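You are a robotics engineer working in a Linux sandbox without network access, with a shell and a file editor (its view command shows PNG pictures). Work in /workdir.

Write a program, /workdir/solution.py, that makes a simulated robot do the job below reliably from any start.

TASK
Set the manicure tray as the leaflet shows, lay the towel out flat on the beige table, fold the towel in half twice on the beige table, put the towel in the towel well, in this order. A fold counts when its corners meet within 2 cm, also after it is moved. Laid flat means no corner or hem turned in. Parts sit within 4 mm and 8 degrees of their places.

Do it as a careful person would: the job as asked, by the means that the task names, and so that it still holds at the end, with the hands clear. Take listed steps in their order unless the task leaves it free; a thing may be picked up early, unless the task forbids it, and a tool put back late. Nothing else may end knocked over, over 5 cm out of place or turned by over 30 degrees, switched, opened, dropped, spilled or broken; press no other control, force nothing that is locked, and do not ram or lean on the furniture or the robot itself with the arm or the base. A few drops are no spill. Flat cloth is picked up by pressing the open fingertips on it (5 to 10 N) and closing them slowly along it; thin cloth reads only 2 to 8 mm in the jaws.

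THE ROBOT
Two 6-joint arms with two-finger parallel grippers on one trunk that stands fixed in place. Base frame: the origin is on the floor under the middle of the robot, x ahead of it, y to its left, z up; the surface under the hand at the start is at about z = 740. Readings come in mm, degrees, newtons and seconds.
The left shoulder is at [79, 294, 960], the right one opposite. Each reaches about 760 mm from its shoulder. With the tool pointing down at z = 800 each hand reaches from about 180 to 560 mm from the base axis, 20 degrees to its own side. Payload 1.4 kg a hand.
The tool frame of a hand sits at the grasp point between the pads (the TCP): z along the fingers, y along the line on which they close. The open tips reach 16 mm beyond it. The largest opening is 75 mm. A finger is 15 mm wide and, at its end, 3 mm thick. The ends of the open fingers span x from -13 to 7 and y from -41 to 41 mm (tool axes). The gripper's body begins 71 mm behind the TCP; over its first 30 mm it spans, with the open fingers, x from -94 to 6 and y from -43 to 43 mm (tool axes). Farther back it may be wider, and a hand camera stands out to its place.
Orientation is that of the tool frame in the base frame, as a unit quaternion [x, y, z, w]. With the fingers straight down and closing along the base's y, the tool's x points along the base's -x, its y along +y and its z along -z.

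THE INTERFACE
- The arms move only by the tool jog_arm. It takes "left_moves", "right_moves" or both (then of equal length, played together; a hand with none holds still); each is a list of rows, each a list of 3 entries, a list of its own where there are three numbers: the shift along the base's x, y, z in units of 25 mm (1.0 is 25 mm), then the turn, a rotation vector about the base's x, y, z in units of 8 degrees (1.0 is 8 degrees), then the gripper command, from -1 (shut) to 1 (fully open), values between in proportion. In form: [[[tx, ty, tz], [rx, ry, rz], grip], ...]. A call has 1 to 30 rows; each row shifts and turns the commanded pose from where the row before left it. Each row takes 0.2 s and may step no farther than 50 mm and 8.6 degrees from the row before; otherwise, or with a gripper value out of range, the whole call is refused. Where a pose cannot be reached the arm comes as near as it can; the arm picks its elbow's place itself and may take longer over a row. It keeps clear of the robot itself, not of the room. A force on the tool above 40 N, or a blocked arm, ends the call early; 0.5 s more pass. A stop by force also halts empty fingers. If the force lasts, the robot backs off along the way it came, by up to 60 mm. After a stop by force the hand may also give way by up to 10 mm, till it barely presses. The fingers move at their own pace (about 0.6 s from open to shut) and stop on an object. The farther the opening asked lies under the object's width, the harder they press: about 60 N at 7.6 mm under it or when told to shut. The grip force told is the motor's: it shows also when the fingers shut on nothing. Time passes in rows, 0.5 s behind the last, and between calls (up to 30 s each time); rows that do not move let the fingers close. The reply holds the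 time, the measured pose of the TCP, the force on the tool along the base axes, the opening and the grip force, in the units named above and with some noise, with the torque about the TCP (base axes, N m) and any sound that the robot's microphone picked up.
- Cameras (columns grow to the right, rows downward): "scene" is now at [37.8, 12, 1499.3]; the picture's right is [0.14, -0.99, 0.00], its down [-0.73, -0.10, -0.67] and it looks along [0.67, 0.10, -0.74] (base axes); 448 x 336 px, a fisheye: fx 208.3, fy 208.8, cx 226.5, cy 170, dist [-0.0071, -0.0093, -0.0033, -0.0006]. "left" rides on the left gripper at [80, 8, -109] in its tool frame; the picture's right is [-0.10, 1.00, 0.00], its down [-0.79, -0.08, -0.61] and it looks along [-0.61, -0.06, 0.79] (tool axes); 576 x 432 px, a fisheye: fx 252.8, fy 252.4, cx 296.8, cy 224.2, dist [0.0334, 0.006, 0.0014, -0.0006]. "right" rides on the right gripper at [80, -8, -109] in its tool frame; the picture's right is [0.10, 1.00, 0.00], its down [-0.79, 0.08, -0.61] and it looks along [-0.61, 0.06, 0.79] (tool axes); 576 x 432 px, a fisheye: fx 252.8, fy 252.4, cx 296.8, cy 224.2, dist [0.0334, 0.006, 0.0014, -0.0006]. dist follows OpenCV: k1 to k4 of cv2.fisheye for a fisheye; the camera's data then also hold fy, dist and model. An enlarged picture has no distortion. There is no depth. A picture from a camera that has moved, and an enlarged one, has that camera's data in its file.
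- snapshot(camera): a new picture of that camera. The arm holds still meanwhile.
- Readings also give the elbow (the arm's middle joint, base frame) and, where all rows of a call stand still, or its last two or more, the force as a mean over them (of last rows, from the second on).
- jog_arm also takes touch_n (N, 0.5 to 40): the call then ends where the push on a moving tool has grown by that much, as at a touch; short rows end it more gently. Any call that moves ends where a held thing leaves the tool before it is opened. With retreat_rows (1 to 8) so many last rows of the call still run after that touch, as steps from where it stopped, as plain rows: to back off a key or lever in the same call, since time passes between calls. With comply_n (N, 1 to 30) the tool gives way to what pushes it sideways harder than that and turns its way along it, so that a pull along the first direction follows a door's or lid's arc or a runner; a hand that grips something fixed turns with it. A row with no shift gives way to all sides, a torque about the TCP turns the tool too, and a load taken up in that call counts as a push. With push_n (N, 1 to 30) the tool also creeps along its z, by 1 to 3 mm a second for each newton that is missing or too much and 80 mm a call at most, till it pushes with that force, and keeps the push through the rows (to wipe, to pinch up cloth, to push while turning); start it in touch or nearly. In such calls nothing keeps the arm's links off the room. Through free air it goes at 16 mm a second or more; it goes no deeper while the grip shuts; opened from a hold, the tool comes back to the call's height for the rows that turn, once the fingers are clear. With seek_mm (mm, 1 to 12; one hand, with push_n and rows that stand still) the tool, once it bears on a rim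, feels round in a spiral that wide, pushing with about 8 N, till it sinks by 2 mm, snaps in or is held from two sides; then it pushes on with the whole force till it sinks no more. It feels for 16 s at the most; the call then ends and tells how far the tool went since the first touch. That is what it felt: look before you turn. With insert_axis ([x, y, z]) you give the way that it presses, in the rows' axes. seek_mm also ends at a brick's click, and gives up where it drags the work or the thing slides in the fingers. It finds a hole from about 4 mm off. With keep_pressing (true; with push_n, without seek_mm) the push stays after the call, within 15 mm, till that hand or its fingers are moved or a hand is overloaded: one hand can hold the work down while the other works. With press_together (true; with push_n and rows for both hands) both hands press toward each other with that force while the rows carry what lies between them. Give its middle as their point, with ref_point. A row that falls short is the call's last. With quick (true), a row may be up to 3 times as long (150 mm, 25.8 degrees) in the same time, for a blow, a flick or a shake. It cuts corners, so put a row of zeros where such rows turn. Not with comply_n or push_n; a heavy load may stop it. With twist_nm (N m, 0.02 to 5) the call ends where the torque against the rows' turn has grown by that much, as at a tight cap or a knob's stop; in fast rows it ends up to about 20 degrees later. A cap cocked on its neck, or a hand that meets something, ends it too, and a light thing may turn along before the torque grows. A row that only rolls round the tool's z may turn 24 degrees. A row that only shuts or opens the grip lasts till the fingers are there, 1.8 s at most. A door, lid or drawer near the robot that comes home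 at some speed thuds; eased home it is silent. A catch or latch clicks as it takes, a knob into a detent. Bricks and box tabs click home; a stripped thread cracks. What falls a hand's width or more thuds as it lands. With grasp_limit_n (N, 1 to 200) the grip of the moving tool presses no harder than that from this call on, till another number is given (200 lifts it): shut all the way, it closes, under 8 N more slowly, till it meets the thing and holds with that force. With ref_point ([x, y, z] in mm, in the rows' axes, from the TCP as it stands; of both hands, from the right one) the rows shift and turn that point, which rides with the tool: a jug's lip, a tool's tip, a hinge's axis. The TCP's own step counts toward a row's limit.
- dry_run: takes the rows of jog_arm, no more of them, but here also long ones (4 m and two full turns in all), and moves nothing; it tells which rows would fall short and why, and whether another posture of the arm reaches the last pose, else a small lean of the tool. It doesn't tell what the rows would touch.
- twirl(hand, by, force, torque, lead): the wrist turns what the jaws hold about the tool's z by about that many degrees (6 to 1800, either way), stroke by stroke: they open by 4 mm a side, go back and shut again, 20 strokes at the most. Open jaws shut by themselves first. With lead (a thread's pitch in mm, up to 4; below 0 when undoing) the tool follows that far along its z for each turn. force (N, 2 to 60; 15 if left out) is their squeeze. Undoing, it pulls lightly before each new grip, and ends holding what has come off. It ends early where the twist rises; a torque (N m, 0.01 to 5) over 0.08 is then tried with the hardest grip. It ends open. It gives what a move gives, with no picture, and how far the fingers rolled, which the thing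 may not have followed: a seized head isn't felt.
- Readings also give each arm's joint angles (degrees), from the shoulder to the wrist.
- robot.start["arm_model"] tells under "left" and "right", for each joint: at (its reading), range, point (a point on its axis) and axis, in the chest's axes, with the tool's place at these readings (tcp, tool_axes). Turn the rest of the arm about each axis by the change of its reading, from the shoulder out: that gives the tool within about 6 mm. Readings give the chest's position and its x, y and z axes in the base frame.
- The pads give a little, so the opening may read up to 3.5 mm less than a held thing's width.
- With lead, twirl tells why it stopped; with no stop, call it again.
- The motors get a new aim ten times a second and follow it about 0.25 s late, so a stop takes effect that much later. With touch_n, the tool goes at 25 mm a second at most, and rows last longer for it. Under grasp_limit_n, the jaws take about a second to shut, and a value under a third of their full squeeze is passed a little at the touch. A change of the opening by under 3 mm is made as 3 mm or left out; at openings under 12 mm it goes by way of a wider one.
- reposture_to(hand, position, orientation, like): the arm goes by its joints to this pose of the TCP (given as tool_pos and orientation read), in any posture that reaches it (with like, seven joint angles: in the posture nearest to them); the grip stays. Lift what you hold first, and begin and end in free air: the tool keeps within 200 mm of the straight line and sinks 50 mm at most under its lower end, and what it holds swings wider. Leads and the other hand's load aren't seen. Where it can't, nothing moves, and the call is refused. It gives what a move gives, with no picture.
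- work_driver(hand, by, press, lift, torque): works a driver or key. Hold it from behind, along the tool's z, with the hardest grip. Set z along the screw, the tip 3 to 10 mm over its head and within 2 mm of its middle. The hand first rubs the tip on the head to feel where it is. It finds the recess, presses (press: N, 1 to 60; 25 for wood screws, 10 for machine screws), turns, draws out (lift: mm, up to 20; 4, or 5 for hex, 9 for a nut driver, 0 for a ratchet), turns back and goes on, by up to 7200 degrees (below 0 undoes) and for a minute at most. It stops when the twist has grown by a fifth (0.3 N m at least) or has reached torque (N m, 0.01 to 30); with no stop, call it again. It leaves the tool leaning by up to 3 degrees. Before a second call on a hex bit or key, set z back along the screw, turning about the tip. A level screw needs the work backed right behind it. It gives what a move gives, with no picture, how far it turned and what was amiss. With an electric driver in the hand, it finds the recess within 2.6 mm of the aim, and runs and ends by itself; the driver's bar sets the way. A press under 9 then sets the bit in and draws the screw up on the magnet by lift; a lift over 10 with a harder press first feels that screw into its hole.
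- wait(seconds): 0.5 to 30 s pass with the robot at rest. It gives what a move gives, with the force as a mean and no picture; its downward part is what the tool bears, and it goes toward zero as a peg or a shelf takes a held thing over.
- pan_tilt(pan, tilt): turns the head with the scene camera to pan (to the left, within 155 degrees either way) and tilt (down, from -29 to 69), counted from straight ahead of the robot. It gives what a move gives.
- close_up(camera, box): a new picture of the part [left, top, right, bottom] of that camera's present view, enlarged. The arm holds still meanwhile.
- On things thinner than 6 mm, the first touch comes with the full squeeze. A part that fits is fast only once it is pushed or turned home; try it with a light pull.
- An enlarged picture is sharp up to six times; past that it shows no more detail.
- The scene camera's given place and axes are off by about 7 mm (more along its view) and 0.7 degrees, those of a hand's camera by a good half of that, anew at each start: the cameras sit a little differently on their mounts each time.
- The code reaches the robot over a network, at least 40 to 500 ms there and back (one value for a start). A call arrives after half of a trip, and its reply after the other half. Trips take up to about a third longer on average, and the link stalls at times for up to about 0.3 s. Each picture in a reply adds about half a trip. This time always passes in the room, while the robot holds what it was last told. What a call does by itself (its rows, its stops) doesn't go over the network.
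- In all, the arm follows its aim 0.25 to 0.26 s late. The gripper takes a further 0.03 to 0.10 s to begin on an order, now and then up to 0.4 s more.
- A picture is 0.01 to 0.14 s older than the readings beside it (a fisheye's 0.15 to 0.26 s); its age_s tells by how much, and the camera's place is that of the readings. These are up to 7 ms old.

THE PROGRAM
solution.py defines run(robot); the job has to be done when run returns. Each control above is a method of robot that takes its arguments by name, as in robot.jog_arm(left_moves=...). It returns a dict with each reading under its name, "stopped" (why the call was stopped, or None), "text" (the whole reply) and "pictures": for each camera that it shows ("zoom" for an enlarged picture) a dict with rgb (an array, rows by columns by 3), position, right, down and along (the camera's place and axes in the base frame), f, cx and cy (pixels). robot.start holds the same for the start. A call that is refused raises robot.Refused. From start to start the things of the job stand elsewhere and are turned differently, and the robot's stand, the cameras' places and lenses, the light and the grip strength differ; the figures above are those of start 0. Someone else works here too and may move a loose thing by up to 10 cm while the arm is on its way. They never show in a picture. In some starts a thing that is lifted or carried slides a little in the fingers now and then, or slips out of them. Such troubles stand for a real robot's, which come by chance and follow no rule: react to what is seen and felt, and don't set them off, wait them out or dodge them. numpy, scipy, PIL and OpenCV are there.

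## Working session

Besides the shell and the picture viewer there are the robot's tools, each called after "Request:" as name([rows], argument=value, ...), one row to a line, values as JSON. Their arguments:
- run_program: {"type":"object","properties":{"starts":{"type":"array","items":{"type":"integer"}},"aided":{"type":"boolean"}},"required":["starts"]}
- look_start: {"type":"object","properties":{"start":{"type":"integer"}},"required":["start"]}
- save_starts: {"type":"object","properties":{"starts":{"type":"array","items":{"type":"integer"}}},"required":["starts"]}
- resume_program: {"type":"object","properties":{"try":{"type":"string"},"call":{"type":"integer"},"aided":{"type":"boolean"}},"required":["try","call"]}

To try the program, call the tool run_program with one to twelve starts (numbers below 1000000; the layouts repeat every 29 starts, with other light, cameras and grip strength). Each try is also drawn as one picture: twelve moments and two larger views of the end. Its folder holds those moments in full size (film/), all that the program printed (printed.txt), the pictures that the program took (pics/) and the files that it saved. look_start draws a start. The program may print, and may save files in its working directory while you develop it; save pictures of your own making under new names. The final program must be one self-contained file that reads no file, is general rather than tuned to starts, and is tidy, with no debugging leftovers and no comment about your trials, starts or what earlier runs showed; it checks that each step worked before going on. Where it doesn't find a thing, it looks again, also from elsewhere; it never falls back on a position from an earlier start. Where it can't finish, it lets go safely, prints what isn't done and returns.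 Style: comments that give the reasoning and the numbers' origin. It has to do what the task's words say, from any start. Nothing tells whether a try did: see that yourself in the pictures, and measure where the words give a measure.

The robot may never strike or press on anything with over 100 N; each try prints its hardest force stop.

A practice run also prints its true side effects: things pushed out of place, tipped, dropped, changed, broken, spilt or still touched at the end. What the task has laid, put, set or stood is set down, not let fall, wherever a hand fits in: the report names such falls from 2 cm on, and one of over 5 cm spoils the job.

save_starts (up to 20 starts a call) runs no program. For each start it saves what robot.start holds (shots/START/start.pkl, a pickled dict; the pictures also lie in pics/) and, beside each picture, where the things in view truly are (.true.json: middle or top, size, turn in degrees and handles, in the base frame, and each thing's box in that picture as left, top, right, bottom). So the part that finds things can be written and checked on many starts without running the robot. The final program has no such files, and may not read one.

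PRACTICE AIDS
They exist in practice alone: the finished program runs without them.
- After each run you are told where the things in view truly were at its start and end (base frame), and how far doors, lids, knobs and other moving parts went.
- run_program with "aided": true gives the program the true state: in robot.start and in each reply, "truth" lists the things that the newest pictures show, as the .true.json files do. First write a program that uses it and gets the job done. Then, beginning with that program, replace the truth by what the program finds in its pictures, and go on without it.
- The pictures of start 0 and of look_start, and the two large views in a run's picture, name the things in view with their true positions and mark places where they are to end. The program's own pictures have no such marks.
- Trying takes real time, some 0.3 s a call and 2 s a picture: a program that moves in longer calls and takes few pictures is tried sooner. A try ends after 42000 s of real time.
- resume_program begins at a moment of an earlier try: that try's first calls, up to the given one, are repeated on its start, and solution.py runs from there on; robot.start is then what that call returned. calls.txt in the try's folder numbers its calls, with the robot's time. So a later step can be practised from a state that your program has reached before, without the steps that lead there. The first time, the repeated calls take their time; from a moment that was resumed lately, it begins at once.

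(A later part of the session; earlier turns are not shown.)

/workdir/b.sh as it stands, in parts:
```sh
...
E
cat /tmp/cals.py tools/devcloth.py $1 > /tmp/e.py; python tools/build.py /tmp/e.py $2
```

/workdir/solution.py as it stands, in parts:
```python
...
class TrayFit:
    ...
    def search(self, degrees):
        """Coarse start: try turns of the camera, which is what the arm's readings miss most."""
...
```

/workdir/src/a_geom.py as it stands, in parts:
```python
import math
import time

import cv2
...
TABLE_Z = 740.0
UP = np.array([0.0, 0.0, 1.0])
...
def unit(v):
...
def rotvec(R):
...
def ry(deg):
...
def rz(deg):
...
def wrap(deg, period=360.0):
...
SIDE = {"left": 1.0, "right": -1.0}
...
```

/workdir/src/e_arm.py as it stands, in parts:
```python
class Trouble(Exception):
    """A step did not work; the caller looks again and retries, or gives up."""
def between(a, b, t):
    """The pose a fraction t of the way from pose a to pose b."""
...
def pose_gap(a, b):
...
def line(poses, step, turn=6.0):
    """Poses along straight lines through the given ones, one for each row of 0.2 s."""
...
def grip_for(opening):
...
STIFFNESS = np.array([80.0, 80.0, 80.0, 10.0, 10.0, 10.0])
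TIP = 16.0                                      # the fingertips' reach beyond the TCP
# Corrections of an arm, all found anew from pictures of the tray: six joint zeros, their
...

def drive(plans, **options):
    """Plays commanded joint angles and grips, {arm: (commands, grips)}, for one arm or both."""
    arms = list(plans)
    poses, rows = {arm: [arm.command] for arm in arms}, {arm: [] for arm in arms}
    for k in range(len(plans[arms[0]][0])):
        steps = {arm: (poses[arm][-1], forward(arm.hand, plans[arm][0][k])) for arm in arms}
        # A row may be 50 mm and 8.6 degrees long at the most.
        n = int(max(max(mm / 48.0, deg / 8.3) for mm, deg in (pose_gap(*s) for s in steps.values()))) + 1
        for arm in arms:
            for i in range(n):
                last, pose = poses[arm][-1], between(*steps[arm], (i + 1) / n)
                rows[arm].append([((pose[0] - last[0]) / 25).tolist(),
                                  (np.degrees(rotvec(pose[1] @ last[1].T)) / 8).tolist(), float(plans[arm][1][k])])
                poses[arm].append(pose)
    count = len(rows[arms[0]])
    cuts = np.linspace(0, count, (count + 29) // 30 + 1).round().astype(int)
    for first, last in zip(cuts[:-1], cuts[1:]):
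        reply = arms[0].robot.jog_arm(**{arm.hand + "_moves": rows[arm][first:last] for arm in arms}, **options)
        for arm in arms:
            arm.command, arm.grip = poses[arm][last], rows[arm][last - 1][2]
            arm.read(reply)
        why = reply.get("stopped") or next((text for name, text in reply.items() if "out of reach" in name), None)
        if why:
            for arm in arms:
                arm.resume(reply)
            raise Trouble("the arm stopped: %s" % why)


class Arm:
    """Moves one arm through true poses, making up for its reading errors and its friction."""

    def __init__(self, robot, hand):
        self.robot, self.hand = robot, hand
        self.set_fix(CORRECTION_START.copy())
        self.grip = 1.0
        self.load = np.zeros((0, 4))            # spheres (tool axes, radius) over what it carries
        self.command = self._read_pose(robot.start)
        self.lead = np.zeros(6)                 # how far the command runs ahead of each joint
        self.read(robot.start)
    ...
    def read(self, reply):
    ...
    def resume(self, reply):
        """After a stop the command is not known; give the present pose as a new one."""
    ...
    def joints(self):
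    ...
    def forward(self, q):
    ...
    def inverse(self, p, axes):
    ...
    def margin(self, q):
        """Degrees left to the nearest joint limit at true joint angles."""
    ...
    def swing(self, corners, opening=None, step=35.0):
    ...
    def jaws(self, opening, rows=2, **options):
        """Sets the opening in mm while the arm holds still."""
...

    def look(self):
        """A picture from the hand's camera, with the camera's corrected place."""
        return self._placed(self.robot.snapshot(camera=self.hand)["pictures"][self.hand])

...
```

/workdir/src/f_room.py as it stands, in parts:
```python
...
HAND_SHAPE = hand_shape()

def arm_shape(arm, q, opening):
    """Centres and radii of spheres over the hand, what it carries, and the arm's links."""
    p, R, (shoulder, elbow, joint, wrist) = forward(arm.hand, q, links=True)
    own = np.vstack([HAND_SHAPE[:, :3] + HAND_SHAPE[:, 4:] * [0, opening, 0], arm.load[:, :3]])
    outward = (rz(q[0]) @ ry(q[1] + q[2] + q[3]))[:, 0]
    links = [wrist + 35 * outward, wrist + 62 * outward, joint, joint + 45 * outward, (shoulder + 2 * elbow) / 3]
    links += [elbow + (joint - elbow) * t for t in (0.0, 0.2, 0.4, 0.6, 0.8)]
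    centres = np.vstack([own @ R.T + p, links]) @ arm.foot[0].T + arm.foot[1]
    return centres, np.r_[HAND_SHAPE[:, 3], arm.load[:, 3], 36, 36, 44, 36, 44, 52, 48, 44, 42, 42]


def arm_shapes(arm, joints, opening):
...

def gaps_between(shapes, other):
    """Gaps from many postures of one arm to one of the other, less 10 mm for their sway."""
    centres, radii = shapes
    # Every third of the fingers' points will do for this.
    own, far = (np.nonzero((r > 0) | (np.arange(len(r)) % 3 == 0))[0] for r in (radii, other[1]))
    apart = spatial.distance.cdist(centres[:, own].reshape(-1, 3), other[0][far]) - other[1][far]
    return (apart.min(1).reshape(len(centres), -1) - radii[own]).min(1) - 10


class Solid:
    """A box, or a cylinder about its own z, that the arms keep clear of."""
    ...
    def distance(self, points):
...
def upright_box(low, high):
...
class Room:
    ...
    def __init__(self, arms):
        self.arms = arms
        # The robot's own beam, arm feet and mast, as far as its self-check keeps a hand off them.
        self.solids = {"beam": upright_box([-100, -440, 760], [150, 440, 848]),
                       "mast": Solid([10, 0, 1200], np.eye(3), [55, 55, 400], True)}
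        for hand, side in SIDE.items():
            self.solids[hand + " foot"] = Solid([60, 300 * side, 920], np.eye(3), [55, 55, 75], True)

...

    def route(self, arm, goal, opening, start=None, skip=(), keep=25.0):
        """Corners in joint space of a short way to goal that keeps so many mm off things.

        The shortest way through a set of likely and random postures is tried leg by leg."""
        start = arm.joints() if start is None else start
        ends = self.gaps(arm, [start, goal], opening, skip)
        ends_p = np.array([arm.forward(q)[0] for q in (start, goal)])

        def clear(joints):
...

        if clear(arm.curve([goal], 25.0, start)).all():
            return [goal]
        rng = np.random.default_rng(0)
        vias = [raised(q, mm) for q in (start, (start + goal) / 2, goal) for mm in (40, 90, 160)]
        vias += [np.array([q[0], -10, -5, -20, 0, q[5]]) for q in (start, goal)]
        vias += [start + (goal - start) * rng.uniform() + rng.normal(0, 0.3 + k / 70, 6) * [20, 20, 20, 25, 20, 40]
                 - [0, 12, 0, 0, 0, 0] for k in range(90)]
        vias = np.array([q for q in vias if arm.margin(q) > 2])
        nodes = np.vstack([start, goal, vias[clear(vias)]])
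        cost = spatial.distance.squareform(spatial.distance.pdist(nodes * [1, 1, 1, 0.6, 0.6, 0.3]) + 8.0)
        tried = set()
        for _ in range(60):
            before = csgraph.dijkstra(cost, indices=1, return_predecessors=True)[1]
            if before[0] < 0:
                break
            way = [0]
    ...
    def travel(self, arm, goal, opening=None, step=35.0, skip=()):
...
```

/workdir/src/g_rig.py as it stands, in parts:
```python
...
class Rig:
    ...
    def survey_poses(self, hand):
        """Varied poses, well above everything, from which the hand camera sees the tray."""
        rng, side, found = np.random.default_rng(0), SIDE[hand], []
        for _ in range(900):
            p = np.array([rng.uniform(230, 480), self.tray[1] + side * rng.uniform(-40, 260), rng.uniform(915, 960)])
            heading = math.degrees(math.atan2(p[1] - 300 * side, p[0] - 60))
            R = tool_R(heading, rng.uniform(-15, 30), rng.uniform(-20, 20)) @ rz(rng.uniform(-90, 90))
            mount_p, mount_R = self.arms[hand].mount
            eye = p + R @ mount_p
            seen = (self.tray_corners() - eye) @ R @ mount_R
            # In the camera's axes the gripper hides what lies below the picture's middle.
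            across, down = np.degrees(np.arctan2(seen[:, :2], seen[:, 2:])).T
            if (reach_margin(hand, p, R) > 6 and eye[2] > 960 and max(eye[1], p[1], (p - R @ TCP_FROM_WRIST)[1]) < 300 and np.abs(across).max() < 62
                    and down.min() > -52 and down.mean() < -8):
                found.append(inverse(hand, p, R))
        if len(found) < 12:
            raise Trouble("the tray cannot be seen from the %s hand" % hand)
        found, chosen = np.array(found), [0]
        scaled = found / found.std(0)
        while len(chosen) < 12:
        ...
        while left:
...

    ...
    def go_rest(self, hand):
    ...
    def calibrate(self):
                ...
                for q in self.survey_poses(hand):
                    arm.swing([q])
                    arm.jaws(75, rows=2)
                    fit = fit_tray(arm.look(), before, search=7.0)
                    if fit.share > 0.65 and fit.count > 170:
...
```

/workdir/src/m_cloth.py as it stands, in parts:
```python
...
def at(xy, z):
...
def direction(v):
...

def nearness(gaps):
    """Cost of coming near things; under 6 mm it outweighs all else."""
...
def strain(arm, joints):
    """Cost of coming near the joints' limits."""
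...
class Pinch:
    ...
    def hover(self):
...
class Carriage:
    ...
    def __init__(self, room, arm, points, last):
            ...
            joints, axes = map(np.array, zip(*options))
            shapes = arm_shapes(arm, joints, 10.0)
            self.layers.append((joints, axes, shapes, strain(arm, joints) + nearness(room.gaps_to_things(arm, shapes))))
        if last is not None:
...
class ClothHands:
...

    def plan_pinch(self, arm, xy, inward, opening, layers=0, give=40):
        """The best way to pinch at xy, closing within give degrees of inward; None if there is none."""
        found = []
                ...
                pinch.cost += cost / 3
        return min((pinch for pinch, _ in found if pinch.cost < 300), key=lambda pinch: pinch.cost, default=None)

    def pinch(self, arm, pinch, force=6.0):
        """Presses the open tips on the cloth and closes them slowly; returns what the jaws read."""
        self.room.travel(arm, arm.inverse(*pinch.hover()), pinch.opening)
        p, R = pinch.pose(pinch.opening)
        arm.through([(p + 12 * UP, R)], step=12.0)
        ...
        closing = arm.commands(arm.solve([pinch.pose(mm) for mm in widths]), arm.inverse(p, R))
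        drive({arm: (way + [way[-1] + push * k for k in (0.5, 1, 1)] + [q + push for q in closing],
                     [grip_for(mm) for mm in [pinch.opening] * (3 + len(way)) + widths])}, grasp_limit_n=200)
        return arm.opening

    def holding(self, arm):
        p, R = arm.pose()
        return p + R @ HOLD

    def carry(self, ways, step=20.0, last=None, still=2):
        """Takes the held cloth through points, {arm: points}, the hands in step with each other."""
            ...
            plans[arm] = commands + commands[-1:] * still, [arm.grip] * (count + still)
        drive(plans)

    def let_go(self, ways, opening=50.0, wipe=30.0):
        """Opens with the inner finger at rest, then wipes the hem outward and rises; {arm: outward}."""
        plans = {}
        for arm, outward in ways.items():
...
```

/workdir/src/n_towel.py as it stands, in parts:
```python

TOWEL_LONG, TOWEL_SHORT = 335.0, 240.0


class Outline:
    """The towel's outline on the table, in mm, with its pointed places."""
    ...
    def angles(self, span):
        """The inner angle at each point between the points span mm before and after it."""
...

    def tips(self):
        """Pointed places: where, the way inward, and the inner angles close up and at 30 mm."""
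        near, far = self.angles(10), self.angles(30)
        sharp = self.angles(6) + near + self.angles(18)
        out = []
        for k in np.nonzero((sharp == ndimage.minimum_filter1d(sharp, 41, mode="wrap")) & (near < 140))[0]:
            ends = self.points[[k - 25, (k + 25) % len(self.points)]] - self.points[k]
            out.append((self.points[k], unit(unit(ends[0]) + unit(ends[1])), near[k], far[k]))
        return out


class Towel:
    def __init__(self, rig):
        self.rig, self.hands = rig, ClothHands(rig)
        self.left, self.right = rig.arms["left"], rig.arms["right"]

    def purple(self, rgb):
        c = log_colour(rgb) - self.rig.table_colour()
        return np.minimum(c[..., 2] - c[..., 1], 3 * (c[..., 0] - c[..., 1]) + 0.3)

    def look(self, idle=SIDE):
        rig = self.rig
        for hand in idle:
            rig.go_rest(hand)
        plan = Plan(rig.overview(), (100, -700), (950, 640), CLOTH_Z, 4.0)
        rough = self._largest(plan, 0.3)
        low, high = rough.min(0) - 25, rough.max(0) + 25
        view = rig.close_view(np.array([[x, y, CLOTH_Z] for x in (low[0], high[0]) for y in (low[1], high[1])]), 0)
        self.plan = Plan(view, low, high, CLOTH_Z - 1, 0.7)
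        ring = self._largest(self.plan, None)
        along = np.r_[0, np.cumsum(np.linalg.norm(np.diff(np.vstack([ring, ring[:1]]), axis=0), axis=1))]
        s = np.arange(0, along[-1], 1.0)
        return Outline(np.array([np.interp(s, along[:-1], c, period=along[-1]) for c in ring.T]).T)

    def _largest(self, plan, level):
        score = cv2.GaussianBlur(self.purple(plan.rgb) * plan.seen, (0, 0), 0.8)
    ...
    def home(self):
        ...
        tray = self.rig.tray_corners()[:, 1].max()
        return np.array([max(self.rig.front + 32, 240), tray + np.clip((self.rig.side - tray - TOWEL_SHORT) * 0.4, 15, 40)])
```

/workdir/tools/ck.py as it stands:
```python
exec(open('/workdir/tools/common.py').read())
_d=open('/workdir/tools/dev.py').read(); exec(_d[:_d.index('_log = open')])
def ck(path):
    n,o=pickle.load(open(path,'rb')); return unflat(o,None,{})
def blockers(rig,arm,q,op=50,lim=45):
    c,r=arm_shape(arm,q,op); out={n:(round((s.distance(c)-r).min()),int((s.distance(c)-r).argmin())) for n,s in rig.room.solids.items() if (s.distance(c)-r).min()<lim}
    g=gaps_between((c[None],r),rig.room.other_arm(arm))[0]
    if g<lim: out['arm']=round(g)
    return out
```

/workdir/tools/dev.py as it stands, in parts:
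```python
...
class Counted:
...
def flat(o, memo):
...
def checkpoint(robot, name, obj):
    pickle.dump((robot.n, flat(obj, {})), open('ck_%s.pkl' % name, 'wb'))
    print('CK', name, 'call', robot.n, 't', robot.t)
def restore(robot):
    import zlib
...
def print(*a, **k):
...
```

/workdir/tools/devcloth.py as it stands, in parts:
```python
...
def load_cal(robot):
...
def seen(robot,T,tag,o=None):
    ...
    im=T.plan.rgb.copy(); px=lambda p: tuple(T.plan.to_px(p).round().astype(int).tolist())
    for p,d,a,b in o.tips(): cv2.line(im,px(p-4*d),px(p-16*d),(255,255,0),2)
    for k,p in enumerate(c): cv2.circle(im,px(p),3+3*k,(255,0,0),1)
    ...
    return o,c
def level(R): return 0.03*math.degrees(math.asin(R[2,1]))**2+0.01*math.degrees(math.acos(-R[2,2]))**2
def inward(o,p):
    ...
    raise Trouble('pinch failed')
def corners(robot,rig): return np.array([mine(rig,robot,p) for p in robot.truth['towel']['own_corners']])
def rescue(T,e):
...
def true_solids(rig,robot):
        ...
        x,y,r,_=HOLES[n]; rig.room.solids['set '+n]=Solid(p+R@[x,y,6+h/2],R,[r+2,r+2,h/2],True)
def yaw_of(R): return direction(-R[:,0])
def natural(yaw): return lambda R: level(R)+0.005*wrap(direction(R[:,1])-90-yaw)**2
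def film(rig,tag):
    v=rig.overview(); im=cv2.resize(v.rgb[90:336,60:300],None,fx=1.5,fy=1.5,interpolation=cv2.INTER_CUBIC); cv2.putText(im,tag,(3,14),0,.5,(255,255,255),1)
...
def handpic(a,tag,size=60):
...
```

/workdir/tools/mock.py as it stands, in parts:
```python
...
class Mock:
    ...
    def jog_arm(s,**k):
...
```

View /workdir/v/m.png

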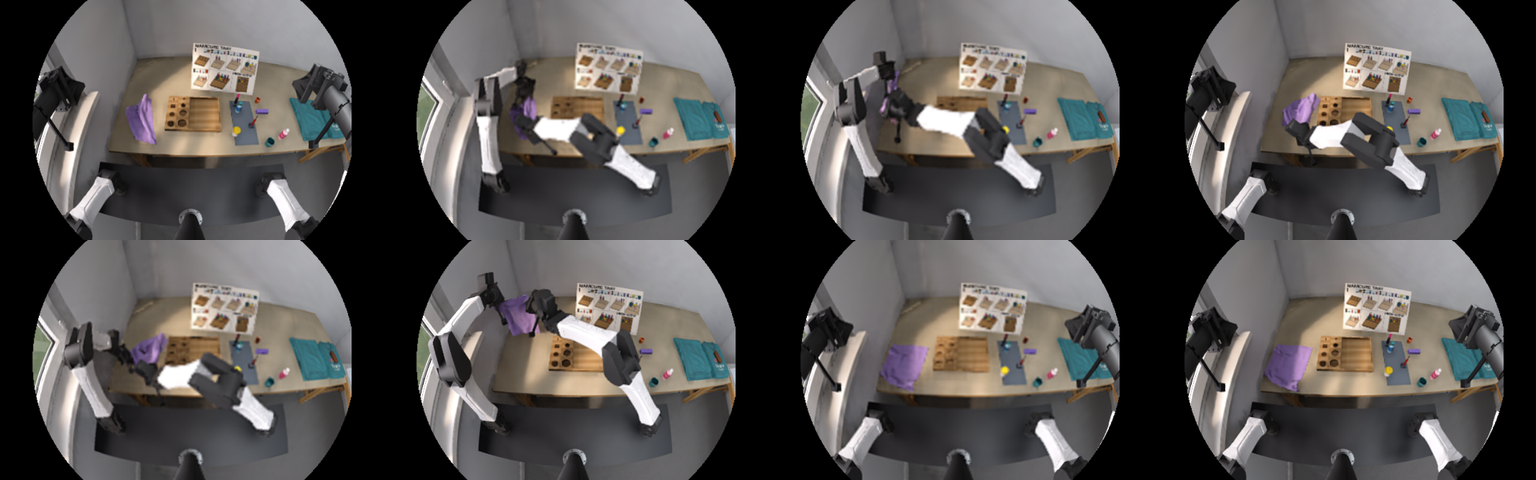

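```bash
cd /workdir && python - <<'E'
s=open('src/e_arm.py').read()
a=s.index("def drive("); b=s.index("class Arm:")
s=s[:a]+'''def drive(plans, **options):
    """Plays commanded joint angles and grips, {arm: (commands, grips)}, for one arm or both."""
    arms = list(plans)
    todo = [{arm: (forward(arm.hand, plans[arm][0][k]), float(plans[arm][1][k])) for arm in arms}
            for k in range(len(plans[arms[0]][0]))]
    while todo:
        steps, last = [], {arm: (arm.command, arm.grip) for arm in arms}
        for step in todo:
            # A row may be 50 mm and 8.6 degrees long at the most.
            n = int(max(max(mm / 48.0, deg / 8.3) for mm, deg in (pose_gap(last[arm][0], step[arm][0]) for arm in arms))) + 1
            steps += [{arm: (between(last[arm][0], step[arm][0], (i + 1) / n), step[arm][1]) for arm in arms} for i in range(n)]
            last = step
        count = math.ceil(len(steps) / math.ceil(len(steps) / 30))
        moves = {arm.hand + "_moves": jog_rows(arm.command, [step[arm] for step in steps[:count]]) for arm in arms}
        reply = arms[0].robot.jog_arm(**moves, **options)
        for arm in arms:
            arm.command, arm.grip = steps[count - 1][arm]
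            arm.read(reply)
        why = reply.get("stopped") or next((text for name, text in reply.items() if "out of reach" in name), None)
        if why:
            for arm in arms:
                arm.resume(reply)
            # Cloth that settles in the jaws ends a call just as a thing that falls out does.
            if "left the tool" not in why or min(arm.opening for arm in arms) < EMPTY:
                raise Trouble("the arm stopped: %s" % why)
            count = int(re.search(r"row (\\d+)", why).group(1))
        todo = steps[count:]


def jog_rows(pose, steps):
    rows = []
    for (p, R), grip in steps:
        rows.append([((p - pose[0]) / 25).tolist(), (np.degrees(rotvec(R @ pose[1].T)) / 8).tolist(), grip])
        pose = p, R
    return rows


'''+s[b:]
s=s.replace("TIP = 16.0 ","EMPTY = 1.5                                     # jaws that read less than this hold nothing\nTIP = 16.0 ")
open('src/e_arm.py','w').write(s)
s=open('src/a_geom.py').read().replace("import math\n","import math\nimport re\n"); open('src/a_geom.py','w').write(s)

s=open('src/f_room.py').read()
a=s.index("def arm_shape("); b=s.index("def gaps_between(")
s=s[:a]+'''def arm_shapes(arm, joints, opening, as_read=False):
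    """Centres and radii of spheres over the hand, what it carries and the links, for each set of joint angles."""
    own = np.vstack([HAND_SHAPE[:, :3] + HAND_SHAPE[:, 4:] * [0, opening, 0], arm.load[:, :3]])
    centres = []
    for q in joints:
        q = q - arm.fix[:6] if as_read else q
        p, R, (shoulder, elbow, joint, wrist) = forward(arm.hand, q, links=True)
        outward = (rz(q[0]) @ ry(q[1] + q[2] + q[3]))[:, 0]
        links = [wrist + 35 * outward, wrist + 62 * outward, joint, joint + 45 * outward, (shoulder + 2 * elbow) / 3]
        centres.append(np.vstack([own @ R.T + p, links, elbow + np.outer([0.0, 0.2, 0.4, 0.6, 0.8], joint - elbow)]))
    centres = np.array(centres) if as_read else np.array(centres) @ arm.foot[0].T + arm.foot[1]
    return centres, np.r_[HAND_SHAPE[:, 3], arm.load[:, 3], 36, 36, 44, 36, 44, 52, 48, 44, 42, 42]


def gaps_to(solids, shapes):
    centres, radii = shapes
    gaps, middles = np.full(len(centres), 999.0), centres[:, :len(HAND_SHAPE)].mean(1)
    for solid in solids:
        # The whole hand lies within 170 mm of its middle; farther things can only meet the links.
        near = solid.distance(middles) < 230
        gaps = np.minimum(gaps, (solid.distance(centres[:, -10:]) - radii[-10:]).min(1))
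        if near.any():
            gaps[near] = np.minimum(gaps[near], (solid.distance(centres[near]) - radii).min(1))
    return gaps


'''+s[b:]
a=s.index("        # The robot's own beam"); b=s.index("    def route(")
s=s[:a]+'''        self.solids = {}
        # The robot's own beam, mast and arm feet, as far as its self-check keeps an arm off them.
        self.body = [upright_box([-100, -440, 745], [163, 440, 856]), Solid([10, 0, 1200], np.eye(3), [63, 63, 400], True)]
        self.body += [Solid([60, 300 * side, 920], np.eye(3), [60, 60, 75], True) for side in SIDE.values()]

    def other_arm(self, arm):
        other = next(a for a in self.arms.values() if a is not arm)
        centres, radii = arm_shapes(other, [other.joints()], other.opening)
        return centres[0], radii

    def gaps(self, arm, joints, opening, skip=()):
        """For each set of joint angles the least distance to anything, the other arm included."""
        gaps, shapes = self.gaps_to_things(arm, joints, opening, skip)
        return np.minimum(gaps, gaps_between(shapes, self.other_arm(arm)))

    def gaps_to_things(self, arm, joints, opening, skip=()):
        centres, radii = shapes = arm_shapes(arm, joints, opening)
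        # The fingertips have to work near the table, so there the gap counts from their
        # own level: it is only asked that the rest of the hand stays higher up.
        slack = np.zeros(len(radii))
        slack[:len(HAND_SHAPE)] = np.clip(HAND_SHAPE[:, 2] + 40, 0, 56) * 0.5
        slack[len(HAND_SHAPE):len(HAND_SHAPE) + len(arm.load)] = 30
        # The self-check goes by the joints' readings, not by their true angles.
        return np.min([(centres[..., 2] - radii + slack).min(1) - TABLE_Z,
                       gaps_to([solid for name, solid in self.solids.items() if name not in skip], shapes),
                       gaps_to(self.body, shapes) + 12, gaps_to(self.body, arm_shapes(arm, joints, opening, True))], 0), shapes

'''+s[b:]
s=s.replace('''        vias = np.array([q for q in vias if arm.margin(q) > 2])''','''        vias += [arm.inverse(p + rng.normal(0, 50, 3) + 50 * UP, R) for p, R in map(arm.forward, (start, goal)) for _ in range(25)]
        vias = np.array([q for q in vias if arm.margin(q) > 2])''')
open('src/f_room.py','w').write(s)

s=open('src/g_rig.py').read()
s=s.replace('''                found.append(inverse(hand, p, R))
''','''                found.append(inverse(hand, p, R))
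        found = [q for q, gap in zip(found, self.room.gaps(self.arms[hand], found, 75.0) if found else ()) if gap > 35]
''')
s=s.replace('''                    arm.swing([q])
                    arm.jaws(75, rows=2)
''','''                    try:
                        self.room.travel(arm, q)
                    except Trouble:
                        continue
                    arm.jaws(75, rows=2)
''')
open('src/g_rig.py','w').write(s)

s=open('src/m_cloth.py').read()
s=s.replace('''            shapes = arm_shapes(arm, joints, 10.0)
            self.layers.append((joints, axes, shapes, strain(arm, joints) + nearness(room.gaps_to_things(arm, shapes))))''','''            gaps, shapes = room.gaps_to_things(arm, joints, 10.0)
            self.layers.append((joints, axes, shapes, strain(arm, joints) + nearness(gaps)))''')
s=s.replace('''    def plan_pinch(self, arm, xy, inward, opening, layers=0, give=40):
        """The best way to pinch at xy, closing within give degrees of inward; None if there is none."""''','''    def pinches(self, arm, xy, inward, opening, layers=0, give=40):
        """The ways to pinch at xy, closing within give degrees of inward, the best first."""''')
s=s.replace('''        return min((pinch for pinch, _ in found if pinch.cost < 300), key=lambda pinch: pinch.cost, default=None)
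''','''        return sorted((pinch for pinch, _ in found if pinch.cost < 300), key=lambda pinch: pinch.cost)

    def take(self, arm, xy, inward, opening, layers=0, give=40):
        """Pinches the cloth; jaws that stay empty try once more, wider and deeper."""
        for more in (0.0, 9.0):
            ways = self.pinches(arm, xy + inward * more * (layers > 0), inward, min(opening + more, 75.0), layers, give)
            for pinch in ways[:1] + ways[2::4][:3]:
                try:
                    route = self.room.route(arm, arm.inverse(*pinch.hover()), max(arm.opening, pinch.opening))
                except Trouble:
                    continue
                arm.swing(route, pinch.opening)
                break
            else:
                raise Trouble("the %s hand cannot get at the cloth" % arm.hand)
            if self.pinch(arm, pinch) > EMPTY + 0.5:
                return pinch
            self.let_go({arm: np.zeros(2)}, 30.0)
        raise Trouble("the %s hand got no cloth" % arm.hand)
''')
s=s.replace('''        self.room.travel(arm, arm.inverse(*pinch.hover()), pinch.opening)
''','')
s=s.replace('''        drive({arm: (way + [way[-1] + push * k for k in (0.5, 1, 1)] + [q + push for q in closing],
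                     [grip_for(mm) for mm in [pinch.opening] * (3 + len(way)) + widths])}, grasp_limit_n=200)
''','''        try:
            drive({arm: (way + [way[-1] + push * k for k in (0.5, 1, 1)] + [q + push for q in closing],
                         [grip_for(mm) for mm in [pinch.opening] * (3 + len(way)) + widths])}, grasp_limit_n=200)
        except Trouble:
            if arm.opening >= EMPTY:
                raise
''')
s=s.replace('''        drive(plans)

    def let_go''','''        drive(plans)
        if min(arm.opening for arm in ways) < EMPTY:
            raise Trouble("the cloth slipped out")

    def let_go''')
s=s.replace('''def nearness(''','''def left_of(v):
    return np.array([-v[1], v[0]])


def closing_along(way):
    """A cost for tool axes that do not stand level and close along this way."""
    return lambda R: (0.03 * math.degrees(math.asin(R[2, 1])) ** 2 + 0.01 * math.degrees(math.acos(np.clip(-R[2, 2], -1, 1))) ** 2
                      + 0.01 * wrap(direction(R[:, 1]) - direction(way), 180) ** 2)


def nearness(''')
open('src/m_cloth.py','w').write(s)

s=open('src/n_towel.py').read()
a=s.index("    def tips(self):"); b=s.index("class Towel:")
s=s[:a]+'''    def tips(self):
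        sharp = self.angles(6) + self.angles(10) + self.angles(18)
        least = sharp == ndimage.minimum_filter1d(sharp, 41, mode="wrap")
        return [Tip(self, k) for k in np.nonzero(least & (self.angles(10) < 140))[0]]

    def farthest(self, xy):
        return Tip(self, np.linalg.norm(self.points - xy, axis=1).argmax())

    def stretch(self, first, last):
        """The points from one index on to another."""
        return self.points[np.arange(first, first + (last - first) % len(self.points) + 1) % len(self.points)]

    def rectangle(self):
        """Middle, the axis nearest to the base's x, and the sizes along and across it."""
        middle, sizes, turn = cv2.minAreaRect(self.points.astype(np.float32))
        swap = abs(wrap(turn, 180)) > 45
        return np.array(middle), rz(wrap(turn, 90))[:2, 0], np.array(sizes[::-1] if swap else sizes)


class Tip:
    """A pointed place on an outline. It is crisp if two straight hems meet there squarely."""

    def __init__(self, outline, index):
        self.index, self.xy = index, outline.points[index]
        before, after = outline.stretch(index - 45, index - 8), outline.stretch(index + 8, index + 45)
        self.inward = unit(unit(before[20] - self.xy) + unit(after[-21] - self.xy))
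        if self.inward @ left_of(after[0] - before[-1]) < 0:
            self.inward = -self.inward
        ways = unit(before[:10].mean(0) - before[-10:].mean(0)), unit(after[-10:].mean(0) - after[:10].mean(0))
        self.angle = math.degrees(math.acos(np.clip(ways[0] @ ways[1], -1, 1)))
        blunt = max(abs((self.xy - side.mean(0)) @ left_of(way)) for side, way in zip((before, after), ways))
        self.crisp = abs(self.angle - 90) < 17 and blunt < 5


'''+s[b:]
s=s.replace("    def look(self, idle=SIDE):\n        rig = self.rig\n        for hand in idle:","    def look(self):\n        rig = self.rig\n        for hand in SIDE:")
s=s.replace("* 0.4, 15, 40)","* 0.45, 15, 40)")
s=s.replace("TOWEL_LONG, TOWEL_SHORT = 335.0, 240.0\n","TOWEL_LONG, TOWEL_SHORT = 335.0, 240.0\nAHEAD, LEFT = np.array([1.0, 0.0]), np.array([0.0, 1.0])\nDEPTH, INSET = 40.0, 15.0                       # a corner is pinned this far behind its hem and from its side\n")
s+='''
    def reach(self, y, radius):
        """How far ahead the right hand gets at y, within this radius of its shoulder."""
        return 60.0 + math.sqrt(max(radius ** 2 - (y + 300.0) ** 2, 0.0))

    def is_flat(self, outline):
        sizes = np.sort(outline.rectangle()[2])
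        return (sum(tip.crisp for tip in outline.tips()) == 4 and outline.area > 0.9 * sizes.prod()
                and (sizes > [TOWEL_SHORT - 10, TOWEL_LONG - 14]).all() and outline.area > 0.93 * TOWEL_LONG * TOWEL_SHORT)

    def near_edge(self, outline):
        """The right and left end of a short hem that faces the robot, or None."""
        found, tips = [], [tip for tip in outline.tips() if tip.angle < 125]
        for right in tips:
            for left in tips:
                span, hem = left.xy - right.xy, outline.stretch(left.index, right.index)
                length = np.linalg.norm(span)
                if 175 < length < TOWEL_SHORT + 22 and span[1] > 0.35 * length and len(hem) < length + 70:
                    bow = np.abs((hem - right.xy) @ left_of(span / length)).max()
                    found.append((bow + abs(length - TOWEL_SHORT) / 2 + 15 * (2 - right.crisp - left.crisp), right, left))
        return min(found, key=lambda f: f[0])[1:] if found and min(f[0] for f in found) < 85 else None

    def take_tip(self, arm, tip, give=40):
        """A bunched corner is pinched from both sides, 28 mm behind its point."""
        return self.hands.take(arm, tip.xy + 28 * tip.inward, left_of(tip.inward), 48.0, 0, give)

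    def take_edge(self, right, left):
        along = unit(left.xy - right.xy)
        inward = -left_of(along)
        for arm, tip, side in ((self.left, left, -along), (self.right, right, along)):
            if tip.crisp:
                self.hands.take(arm, tip.xy + DEPTH * inward + INSET * side, inward, DEPTH + 14, 1, 30)
            else:
                self.take_tip(arm, tip, 70)
        return TOWEL_SHORT - 2 * INSET - 2 - 10 * (2 - right.crisp - left.crisp)

    def carry_edge(self, span, way, step, settle=False, down=False):
        """Both hands, span apart, take the held hem through points given as (ahead of home, height)."""
        middle = self.home() + LEFT * TOWEL_SHORT / 2
        ways = {arm: [at(middle + [x, SIDE[arm.hand] * span / 2], TABLE_Z + z) for x, z in way] for arm in (self.right, self.left)}
        self.hands.carry(ways, step, {arm: closing_along(AHEAD) for arm in ways} if down else None, 5 if settle else 2)

    def lift(self, height=60.0):
        return {arm: [self.hands.holding(arm) + height * UP] for arm in (self.right, self.left) if arm.grip < -0.9}

    def draw_out(self, outline):
        """Hangs the towel from one point and lays it toward the robot: its farthest corner trails."""
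        arm, home = self.left, self.home()
        tips = sorted(outline.tips() + [outline.farthest(outline.middle)], key=lambda tip: -np.linalg.norm(tip.xy - outline.middle))
        if self.last == "draw_out":
            tips.insert(0, outline.farthest(home))
        tip = next((tip for tip in tips[:3] if self.hands.pinches(arm, tip.xy + 28 * tip.inward, left_of(tip.inward), 48.0)), None)
        if tip is None:
            self.hands.take(arm, outline.middle, LEFT, 60.0, 0, 90)
        else:
            self.take_tip(arm, tip)
        start, far = self.hands.holding(arm), np.array([min(home[0] + 520, 765), home[1] + 130])
        self.hands.carry({arm: [start + 60 * UP, at((start[:2] + far) / 2, 1080), at(far, 1160)]}, 28, still=4)
        end = home + [20, 25]
        self.hands.carry({arm: [at(far + (end - far) * 0.33, 1050), at(end + [25, 10], 775), at(end, 752)]}, 22, {arm: closing_along(LEFT)})
        self.hands.let_go({arm: -AHEAD}, 40.0, 12.0)

    def lay_diagonal(self, near, far):
        """Held by two opposite corners, the towel hangs in two peaks; these are laid out to the left."""
        self.take_tip(self.right, near, 70)
        self.take_tip(self.left, far)
        first = self.home() + [20, 22]
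        out = min(185.0, math.sqrt(730 ** 2 - (first[0] - 60) ** 2) - 300 - first[1], self.rig.side - 50 - first[1])
        ends = {self.right: first, self.left: first + 352 * AHEAD}
        self.hands.carry({arm: way + [at(ends[arm] + out * LEFT, 965)] for arm, way in self.lift().items()}, 22, still=3)
        self.hands.carry({arm: [at(xy, 795), at(xy, 754)] for arm, xy in ends.items()}, 16, {arm: closing_along(LEFT) for arm in ends})
        self.hands.let_go({self.right: -AHEAD, self.left: AHEAD}, 40.0, 12.0)

    def lay_toward(self, right, left):
        """Hangs the towel from a short hem and lays it toward the robot."""
        span, home, hang = self.take_edge(right, left), self.home(), TOWEL_LONG - DEPTH
        far = min(TOWEL_LONG + 35, self.reach(home[1] + INSET, 735) - home[0])
        self.hands.carry(self.lift(), 22)
        self.carry_edge(span, [(far / 2, hang + 35), (far, hang + 35)], 24, settle=True)
        self.carry_edge(span, [(far - 50, hang - 15), (DEPTH + 15, 22), (DEPTH, 10)], 16, down=True)
        self.hands.let_go({self.right: -AHEAD, self.left: -AHEAD})

    def turn_over(self, right, left):
        """Hangs the towel from a short hem and lays it away from the robot: the free hem comes to lie near."""
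        span, home, hang = self.take_edge(right, left), self.home(), TOWEL_LONG - DEPTH
        self.hands.carry(self.lift(), 22)
        self.carry_edge(span, [(0, hang + 45)], 24, settle=True)
        far, end = (min(hang, self.reach(home[1] + INSET, radius) - home[0]) for radius in (730, 675))
        self.carry_edge(span, [(50, hang - 15), (far, hang + 35 - far), (end, 16)], 16, down=True)
        self.hands.let_go({self.right: AHEAD, self.left: AHEAD}, 40.0, 0.0)

    def spread(self):
        """Looks and takes the step that the towel's outline allows, till it lies flat."""
        self.last = None
        for _ in range(16):
            outline = self.look()
            if self.is_flat(outline):
                return outline
            edge, near = self.near_edge(outline), outline.farthest(outline.farthest(self.home()).xy)
            far = outline.farthest(near.xy)
            try:
                if edge and edge[0].crisp and edge[1].crisp and self.last != "lay_toward":
                    step, args = self.lay_toward, edge
                elif edge and self.last in ("lay_diagonal", "lay_toward"):
                    step, args = self.turn_over, edge
                elif self.last == "draw_out" and np.linalg.norm(far.xy - near.xy) > 370:
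                    step, args = self.lay_diagonal, (near, far)
                else:
                    step, args = self.draw_out, (outline,)
                step(*args)
                self.last = step.__name__
            except Trouble as trouble:
                self.last = None
                self.put_down(trouble)
        raise Trouble("the towel would not lie flat")

    def put_down(self, trouble):
        """After a mishap: lowers what is still held on to the table, and lets go."""
        print("Towel:", trouble)
        held = [arm for arm in (self.right, self.left) if arm.grip < 0 and arm.opening >= EMPTY]
        for arm in (self.right, self.left):
            if arm not in held and arm.pose()[0][2] < 850:
                self.hands.let_go({arm: np.zeros(2)}, 40.0)
        if held and max(self.hands.holding(arm)[2] for arm in held) > TABLE_Z + 40:
            for arm in (self.right, self.left):
                if arm not in held:
                    self.rig.go_rest(arm.hand)
            ends = {self.right: self.home() + [30, 25], self.left: self.home() + [130, 160]}
            self.hands.carry({arm: [at(ends[arm], max(self.hands.holding(arm)[2], 800)), at(ends[arm], 765)] for arm in held}, 20)
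        if held:
            self.hands.let_go({arm: np.zeros(2) for arm in held}, 40.0)
'''
open('src/n_towel.py','w').write(s)

s=open('tools/devcloth.py').read()
s=s.replace("for p,d,a,b in o.tips(): cv2.line(im,px(p-4*d),px(p-16*d),(255,255,0),2)","for t in o.tips(): cv2.line(im,px(t.xy-4*t.inward),px(t.xy-16*t.inward),(0,255,0) if t.crisp else (255,255,0),2)")
a=s.index("def level("); b=s.index("def corners(")
s=s[:a]+s[b:]
a=s.index("def yaw_of("); b=s.index("def film(")
s=s[:a]+s[b:]
s+='''
def spy(robot,T,pics=True):
    look=T.look; H=T.hands; pinch=H.pinch; k=[0]
    def look2():
        o=look(); seen(robot,T,str(getattr(T,'last',None)),o); print('   rect',o.rectangle()[2],[(int(t.angle),t.crisp*1) for t in o.tips()]); k[0]+=1; checkpoint(robot,'%d'%robot.n,T.rig); return o
    def pinch2(a,p,*args):
        w=pinch(a,p,*args); print(' pinch',a.hand,p.xy,'L',p.layers,'op',p.opening,'cost %.0f yaw %.0f tilt %.0f'%(p.cost,direction(p.R[:,1])-90,math.degrees(math.acos(min(1,-p.R[2,2])))),'->',w)
        if pics and p.layers: handpic(a,'%s L%d %.1f'%(a.hand,p.layers,w))
        return w
    T.look=look2; H.pinch=pinch2
'''
open('tools/devcloth.py','w').write(s)
s=open('tools/dev.py').read().replace("    print('CK', name, 'call', robot.n, 't', robot.t)\n",""); open('tools/dev.py','w').write(s)
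s=open('tools/ck.py').read().replace("c,r=arm_shape(arm,q,op);","c,r=arm_shapes(arm,[q],op); c=c[0];"); open('tools/ck.py','w').write(s)
E
cat > exp16.py <<'E'
def run(robot):
    robot=Counted(robot); rig=load_cal(robot); T=Towel(rig); H=T.hands; a,b=T.left,T.right
    true_solids(rig,robot); h=T.home(); print('home',h,rig.front,rig.side); spy(robot,T)
    look=T.look
    def limited():
        o=look()
        if robot.t>t0+330 and not T.is_flat(o): raise SystemExit
        return o
    t0=robot.t; T.look=limited
    try:
        o=T.spread(); T.look=look; folds(robot,rig,T,o)
    except Trouble as e: print('TROUBLE',e)
    except SystemExit: pass
def folds(robot,rig,T,o):
    H=T.hands; a,b=T.left,T.right; dep=DEPTH
    span=T.take_edge(*T.near_edge(o)); hang=335-dep
    H.carry(T.lift(),22); T.carry_edge(span,[(0,hang+25)],24,settle=True)
    T.carry_edge(span,[(25,hang-10),(195,hang-172),(dep+50,45)],14,down=True)
    for arm in (b,a): handpic(arm,'fold '+arm.hand,120)
    c=corners(robot,rig); print('before',c.astype(int).tolist()); lo=np.argsort(c[:,2])[:2]; r,l=sorted(c[lo,:2].tolist(),key=lambda p:p[1]); r,l=np.array(r),np.array(l)
    e=unit(l-r); n=-left_of(e)
    H.carry({b:[at(r+dep*n+15*e,754)],a:[at(l+dep*n-15*e,754)]},step=10,last={b:closing_along(n),a:closing_along(n)})
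    H.let_go({b:-n,a:-n}); T.last='fold1'
    o=T.look(); mid,n,(L,W)=o.rectangle(); e=left_of(n); d2=dep+4
    H.take(a,mid+(W/2-d2)*e,-e,d2+14,2,10)
    p=lambda s,z: at(mid+s*e,z)
    H.carry({a:[p(W/2-d2-8,790),p(0,740+W/2-d2+8),p(-W/2+d2+20,790),p(-W/2+d2,760)]},step=12,last={a:closing_along(e)}); handpic(a,'fold2',120)
    H.let_go({a:-e}); T.last='fold2'
    o=T.look(); mid,n,(L,W)=o.rectangle(); e=left_of(n); d4=dep+10
    H.take(a,mid+(-W/2+d4)*e,e,d4+12,4,10)
    H.carry({a:[p(-W/2+d4+10,800),p(-W/2+d4+60,890)]},step=12); handpic(a,'hang',120); print(corners(robot,rig).astype(int).tolist(),a.opening)
    H.carry({a:[p(-W/2+d4+60,840),p(-W/2+d4,765)]},step=12,last={a:closing_along(e)}); H.let_go({a:-e},60); T.last='moved'; T.look()
E
./b.sh exp16.py && cat > /tmp/t.py <<'E'
exec(open('/workdir/tools/ck.py').read())
T=Towel.__new__(Towel)
for f in sorted(glob.glob('runs/02[13]_start*/t*.pkl')):
    rgb,low,pts,c=pickle.load(open(f,'rb')); o=Outline(pts); e=T.near_edge(o)
    if e: print(f,[(t.xy.round(),t.crisp,round(np.linalg.norm(c[:,:2]-t.xy,axis=1).min())) for t in e])
E
python /tmp/t.py; cat > /tmp/e2.py <<'E'
def run(robot):
    robot=Counted(robot); rig=load_cal(robot); T=Towel(rig); H=T.hands; true_solids(rig,robot); spy(robot,T,False); h=T.home(); T.last=None
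    T.draw_out(T.look())
    box=[h+[0,0],h+[335,0],h+[335,240],h+[0,240],h]; o=Outline(np.vstack([np.linspace(p,q,int(np.linalg.norm(p-q)),endpoint=False) for p,q in zip(box[:-1],box[1:])]))
    print(T.is_flat(o)); e=T.near_edge(o)
    for f,args in ((T.lay_diagonal,(e[0],o.farthest(h))),(T.turn_over,e),(T.lay_toward,e)):
        try: f(*args); print('ok',robot.t)
        except Trouble as t: T.put_down(t)
        T.look()
E
cp solution.py /tmp/sol_keep.py; ./b.sh /tmp/e2.py; for s in 0 27 7; do N=1700 python tools/mock.py $s | grep -v -e ' call ' -e rect| cut -c1-130; done; cp /tmp/sol_keep.py solution.py
```

```text
runs/021_start0/t05.pkl [(array([237., 157.]), False, 6), (array([369., 373.]), np.True_, 4)]
runs/021_start25/t04.pkl [(array([338., 238.]), False, 63), (array([446., 384.]), np.True_, 5)]
runs/023_start2/t03.pkl [(array([540.,  96.]), np.True_, 2), (array([400., 211.]), np.False_, 161)]
runs/023_start2/t04.pkl [(array([257., 146.]), False, 3), (array([315., 374.]), np.True_, 9)]
runs/023_start27/t03.pkl [(array([314., 298.]), np.True_, 3), (array([347., 510.]), np.True_, 75)]
 pinch left [287.7 184.3] L 0 op 48.0 cost 0 yaw 18 tilt 0 -> 5.5
True
Towel: the right hand cannot get at the cloth
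 pinch left [286.  389.3] L 1 op 54.0 cost 0 yaw -90 tilt 0 -> 5.5
 pinch right [286.  179.3] L 1 op 54.0 cost 4 yaw 90 tilt 10 -> 5.5
ok 92.4
 pinch left [286.  389.3] L 1 op 54.0 cost 0 yaw -90 tilt 0 -> 5.5
 pinch right [286.  179.3] L 1 op 54.0 cost 4 yaw 90 tilt 10 -> 5.5
ok 151.90000000000003

 pinch left [570.1 282.7] L 0 op 48.0 cost 1 yaw 46 tilt 10 -> 5.5
True
Towel: the right hand cannot get at the cloth
 pinch left [344. 535.] L 1 op 54.0 cost 10 yaw -80 tilt 20 -> 5.5
Towel: the right hand cannot get at the cloth
 pinch left [344. 535.] L 1 op 54.0 cost 10 yaw -80 tilt 20 -> 5.5
Towel: the right hand cannot get at the cloth

 pinch left [601.5 248.7] L 0 op 48.0 cost 5 yaw 23 tilt 20 -> 5.5
True
Towel: the right hand cannot get at the cloth
 pinch left [280.  473.8] L 1 op 54.0 cost 18 yaw -70 tilt 20 -> 5.5
 pinch right [280.  263.8] L 1 op 54.0 cost 17 yaw -260 tilt 30 -> 5.5
ok 93.6
 pinch left [280.  473.8] L 1 op 54.0 cost 18 yaw -70 tilt 20 -> 5.5
 pinch right [280.  263.8] L 1 op 54.0 cost 17 yaw -260 tilt 30 -> 5.5
ok 155.3
Traceback (most recent call last):
  File "/workdir/tools/mock.py", line 28, in <module>
    try: runpy.run_path('/workdir/solution.py')['run'](Mock(int(sys.argv[1])))
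         ~~~~~~~~~~~~~~~~~~~~~~~~~~~~~~~~~~~~~~~~~~~~~^^^^^^^^^^^^^^^^^^^^^^^^
  File "/workdir/solution.py", line 1582, in run
    T.look()
    ~~~~~~^^
  File "/workdir/solution.py", line 1568, in look2
    o=look(); seen(robot,T,str(getattr(T,'last',None)),o); print('   rect',o.rectangle()[2],[(int(t.angle),t.crisp*1) for t in o.tips()]); k[0]+=1; checkpoint(robot,'%d'%robot.n,T.rig); return o
  File "/workdir/solution.py", line 1285, in look
    rig.go_rest(hand)
    ~~~~~~~~~~~^^^^^^
  File "/workdir/solution.py", line 977, in go_rest
    self.room.travel(self.arms[hand], self.rest_joints(hand), step=45.0)
    ~~~~~~~~~~~~~~~~^^^^^^^^^^^^^^^^^^^^^^^^^^^^^^^^^^^^^^^^^^^^^^^^^^^^
  File "/workdir/solution.py", line 777, in travel
    arm.swing(self.route(arm, goal, widest, skip=skip), opening, step)
              ~~~~~~~~~~^^^^^^^^^^^^^^^^^^^^^^^^^^^^^^
  File "/workdir/solution.py", line 772, in route
    return self.route(arm, goal, opening, start, skip, keep - 9)
           ~~~~~~~~~~^^^^^^^^^^^^^^^^^^^^^^^^^^^^^^^^^^^^^^^^^^^
  File "/workdir/solution.py", line 772, in route
    return self.route(arm, goal, opening, start, skip, keep - 9)
           ~~~~~~~~~~^^^^^^^^^^^^^^^^^^^^^^^^^^^^^^^^^^^^^^^^^^^
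  File "/workdir/solution.py", line 773, in route
    raise Trouble("no clear way for the %s arm" % arm.hand)
<run_path>.Trouble: no clear way for the left arm
```

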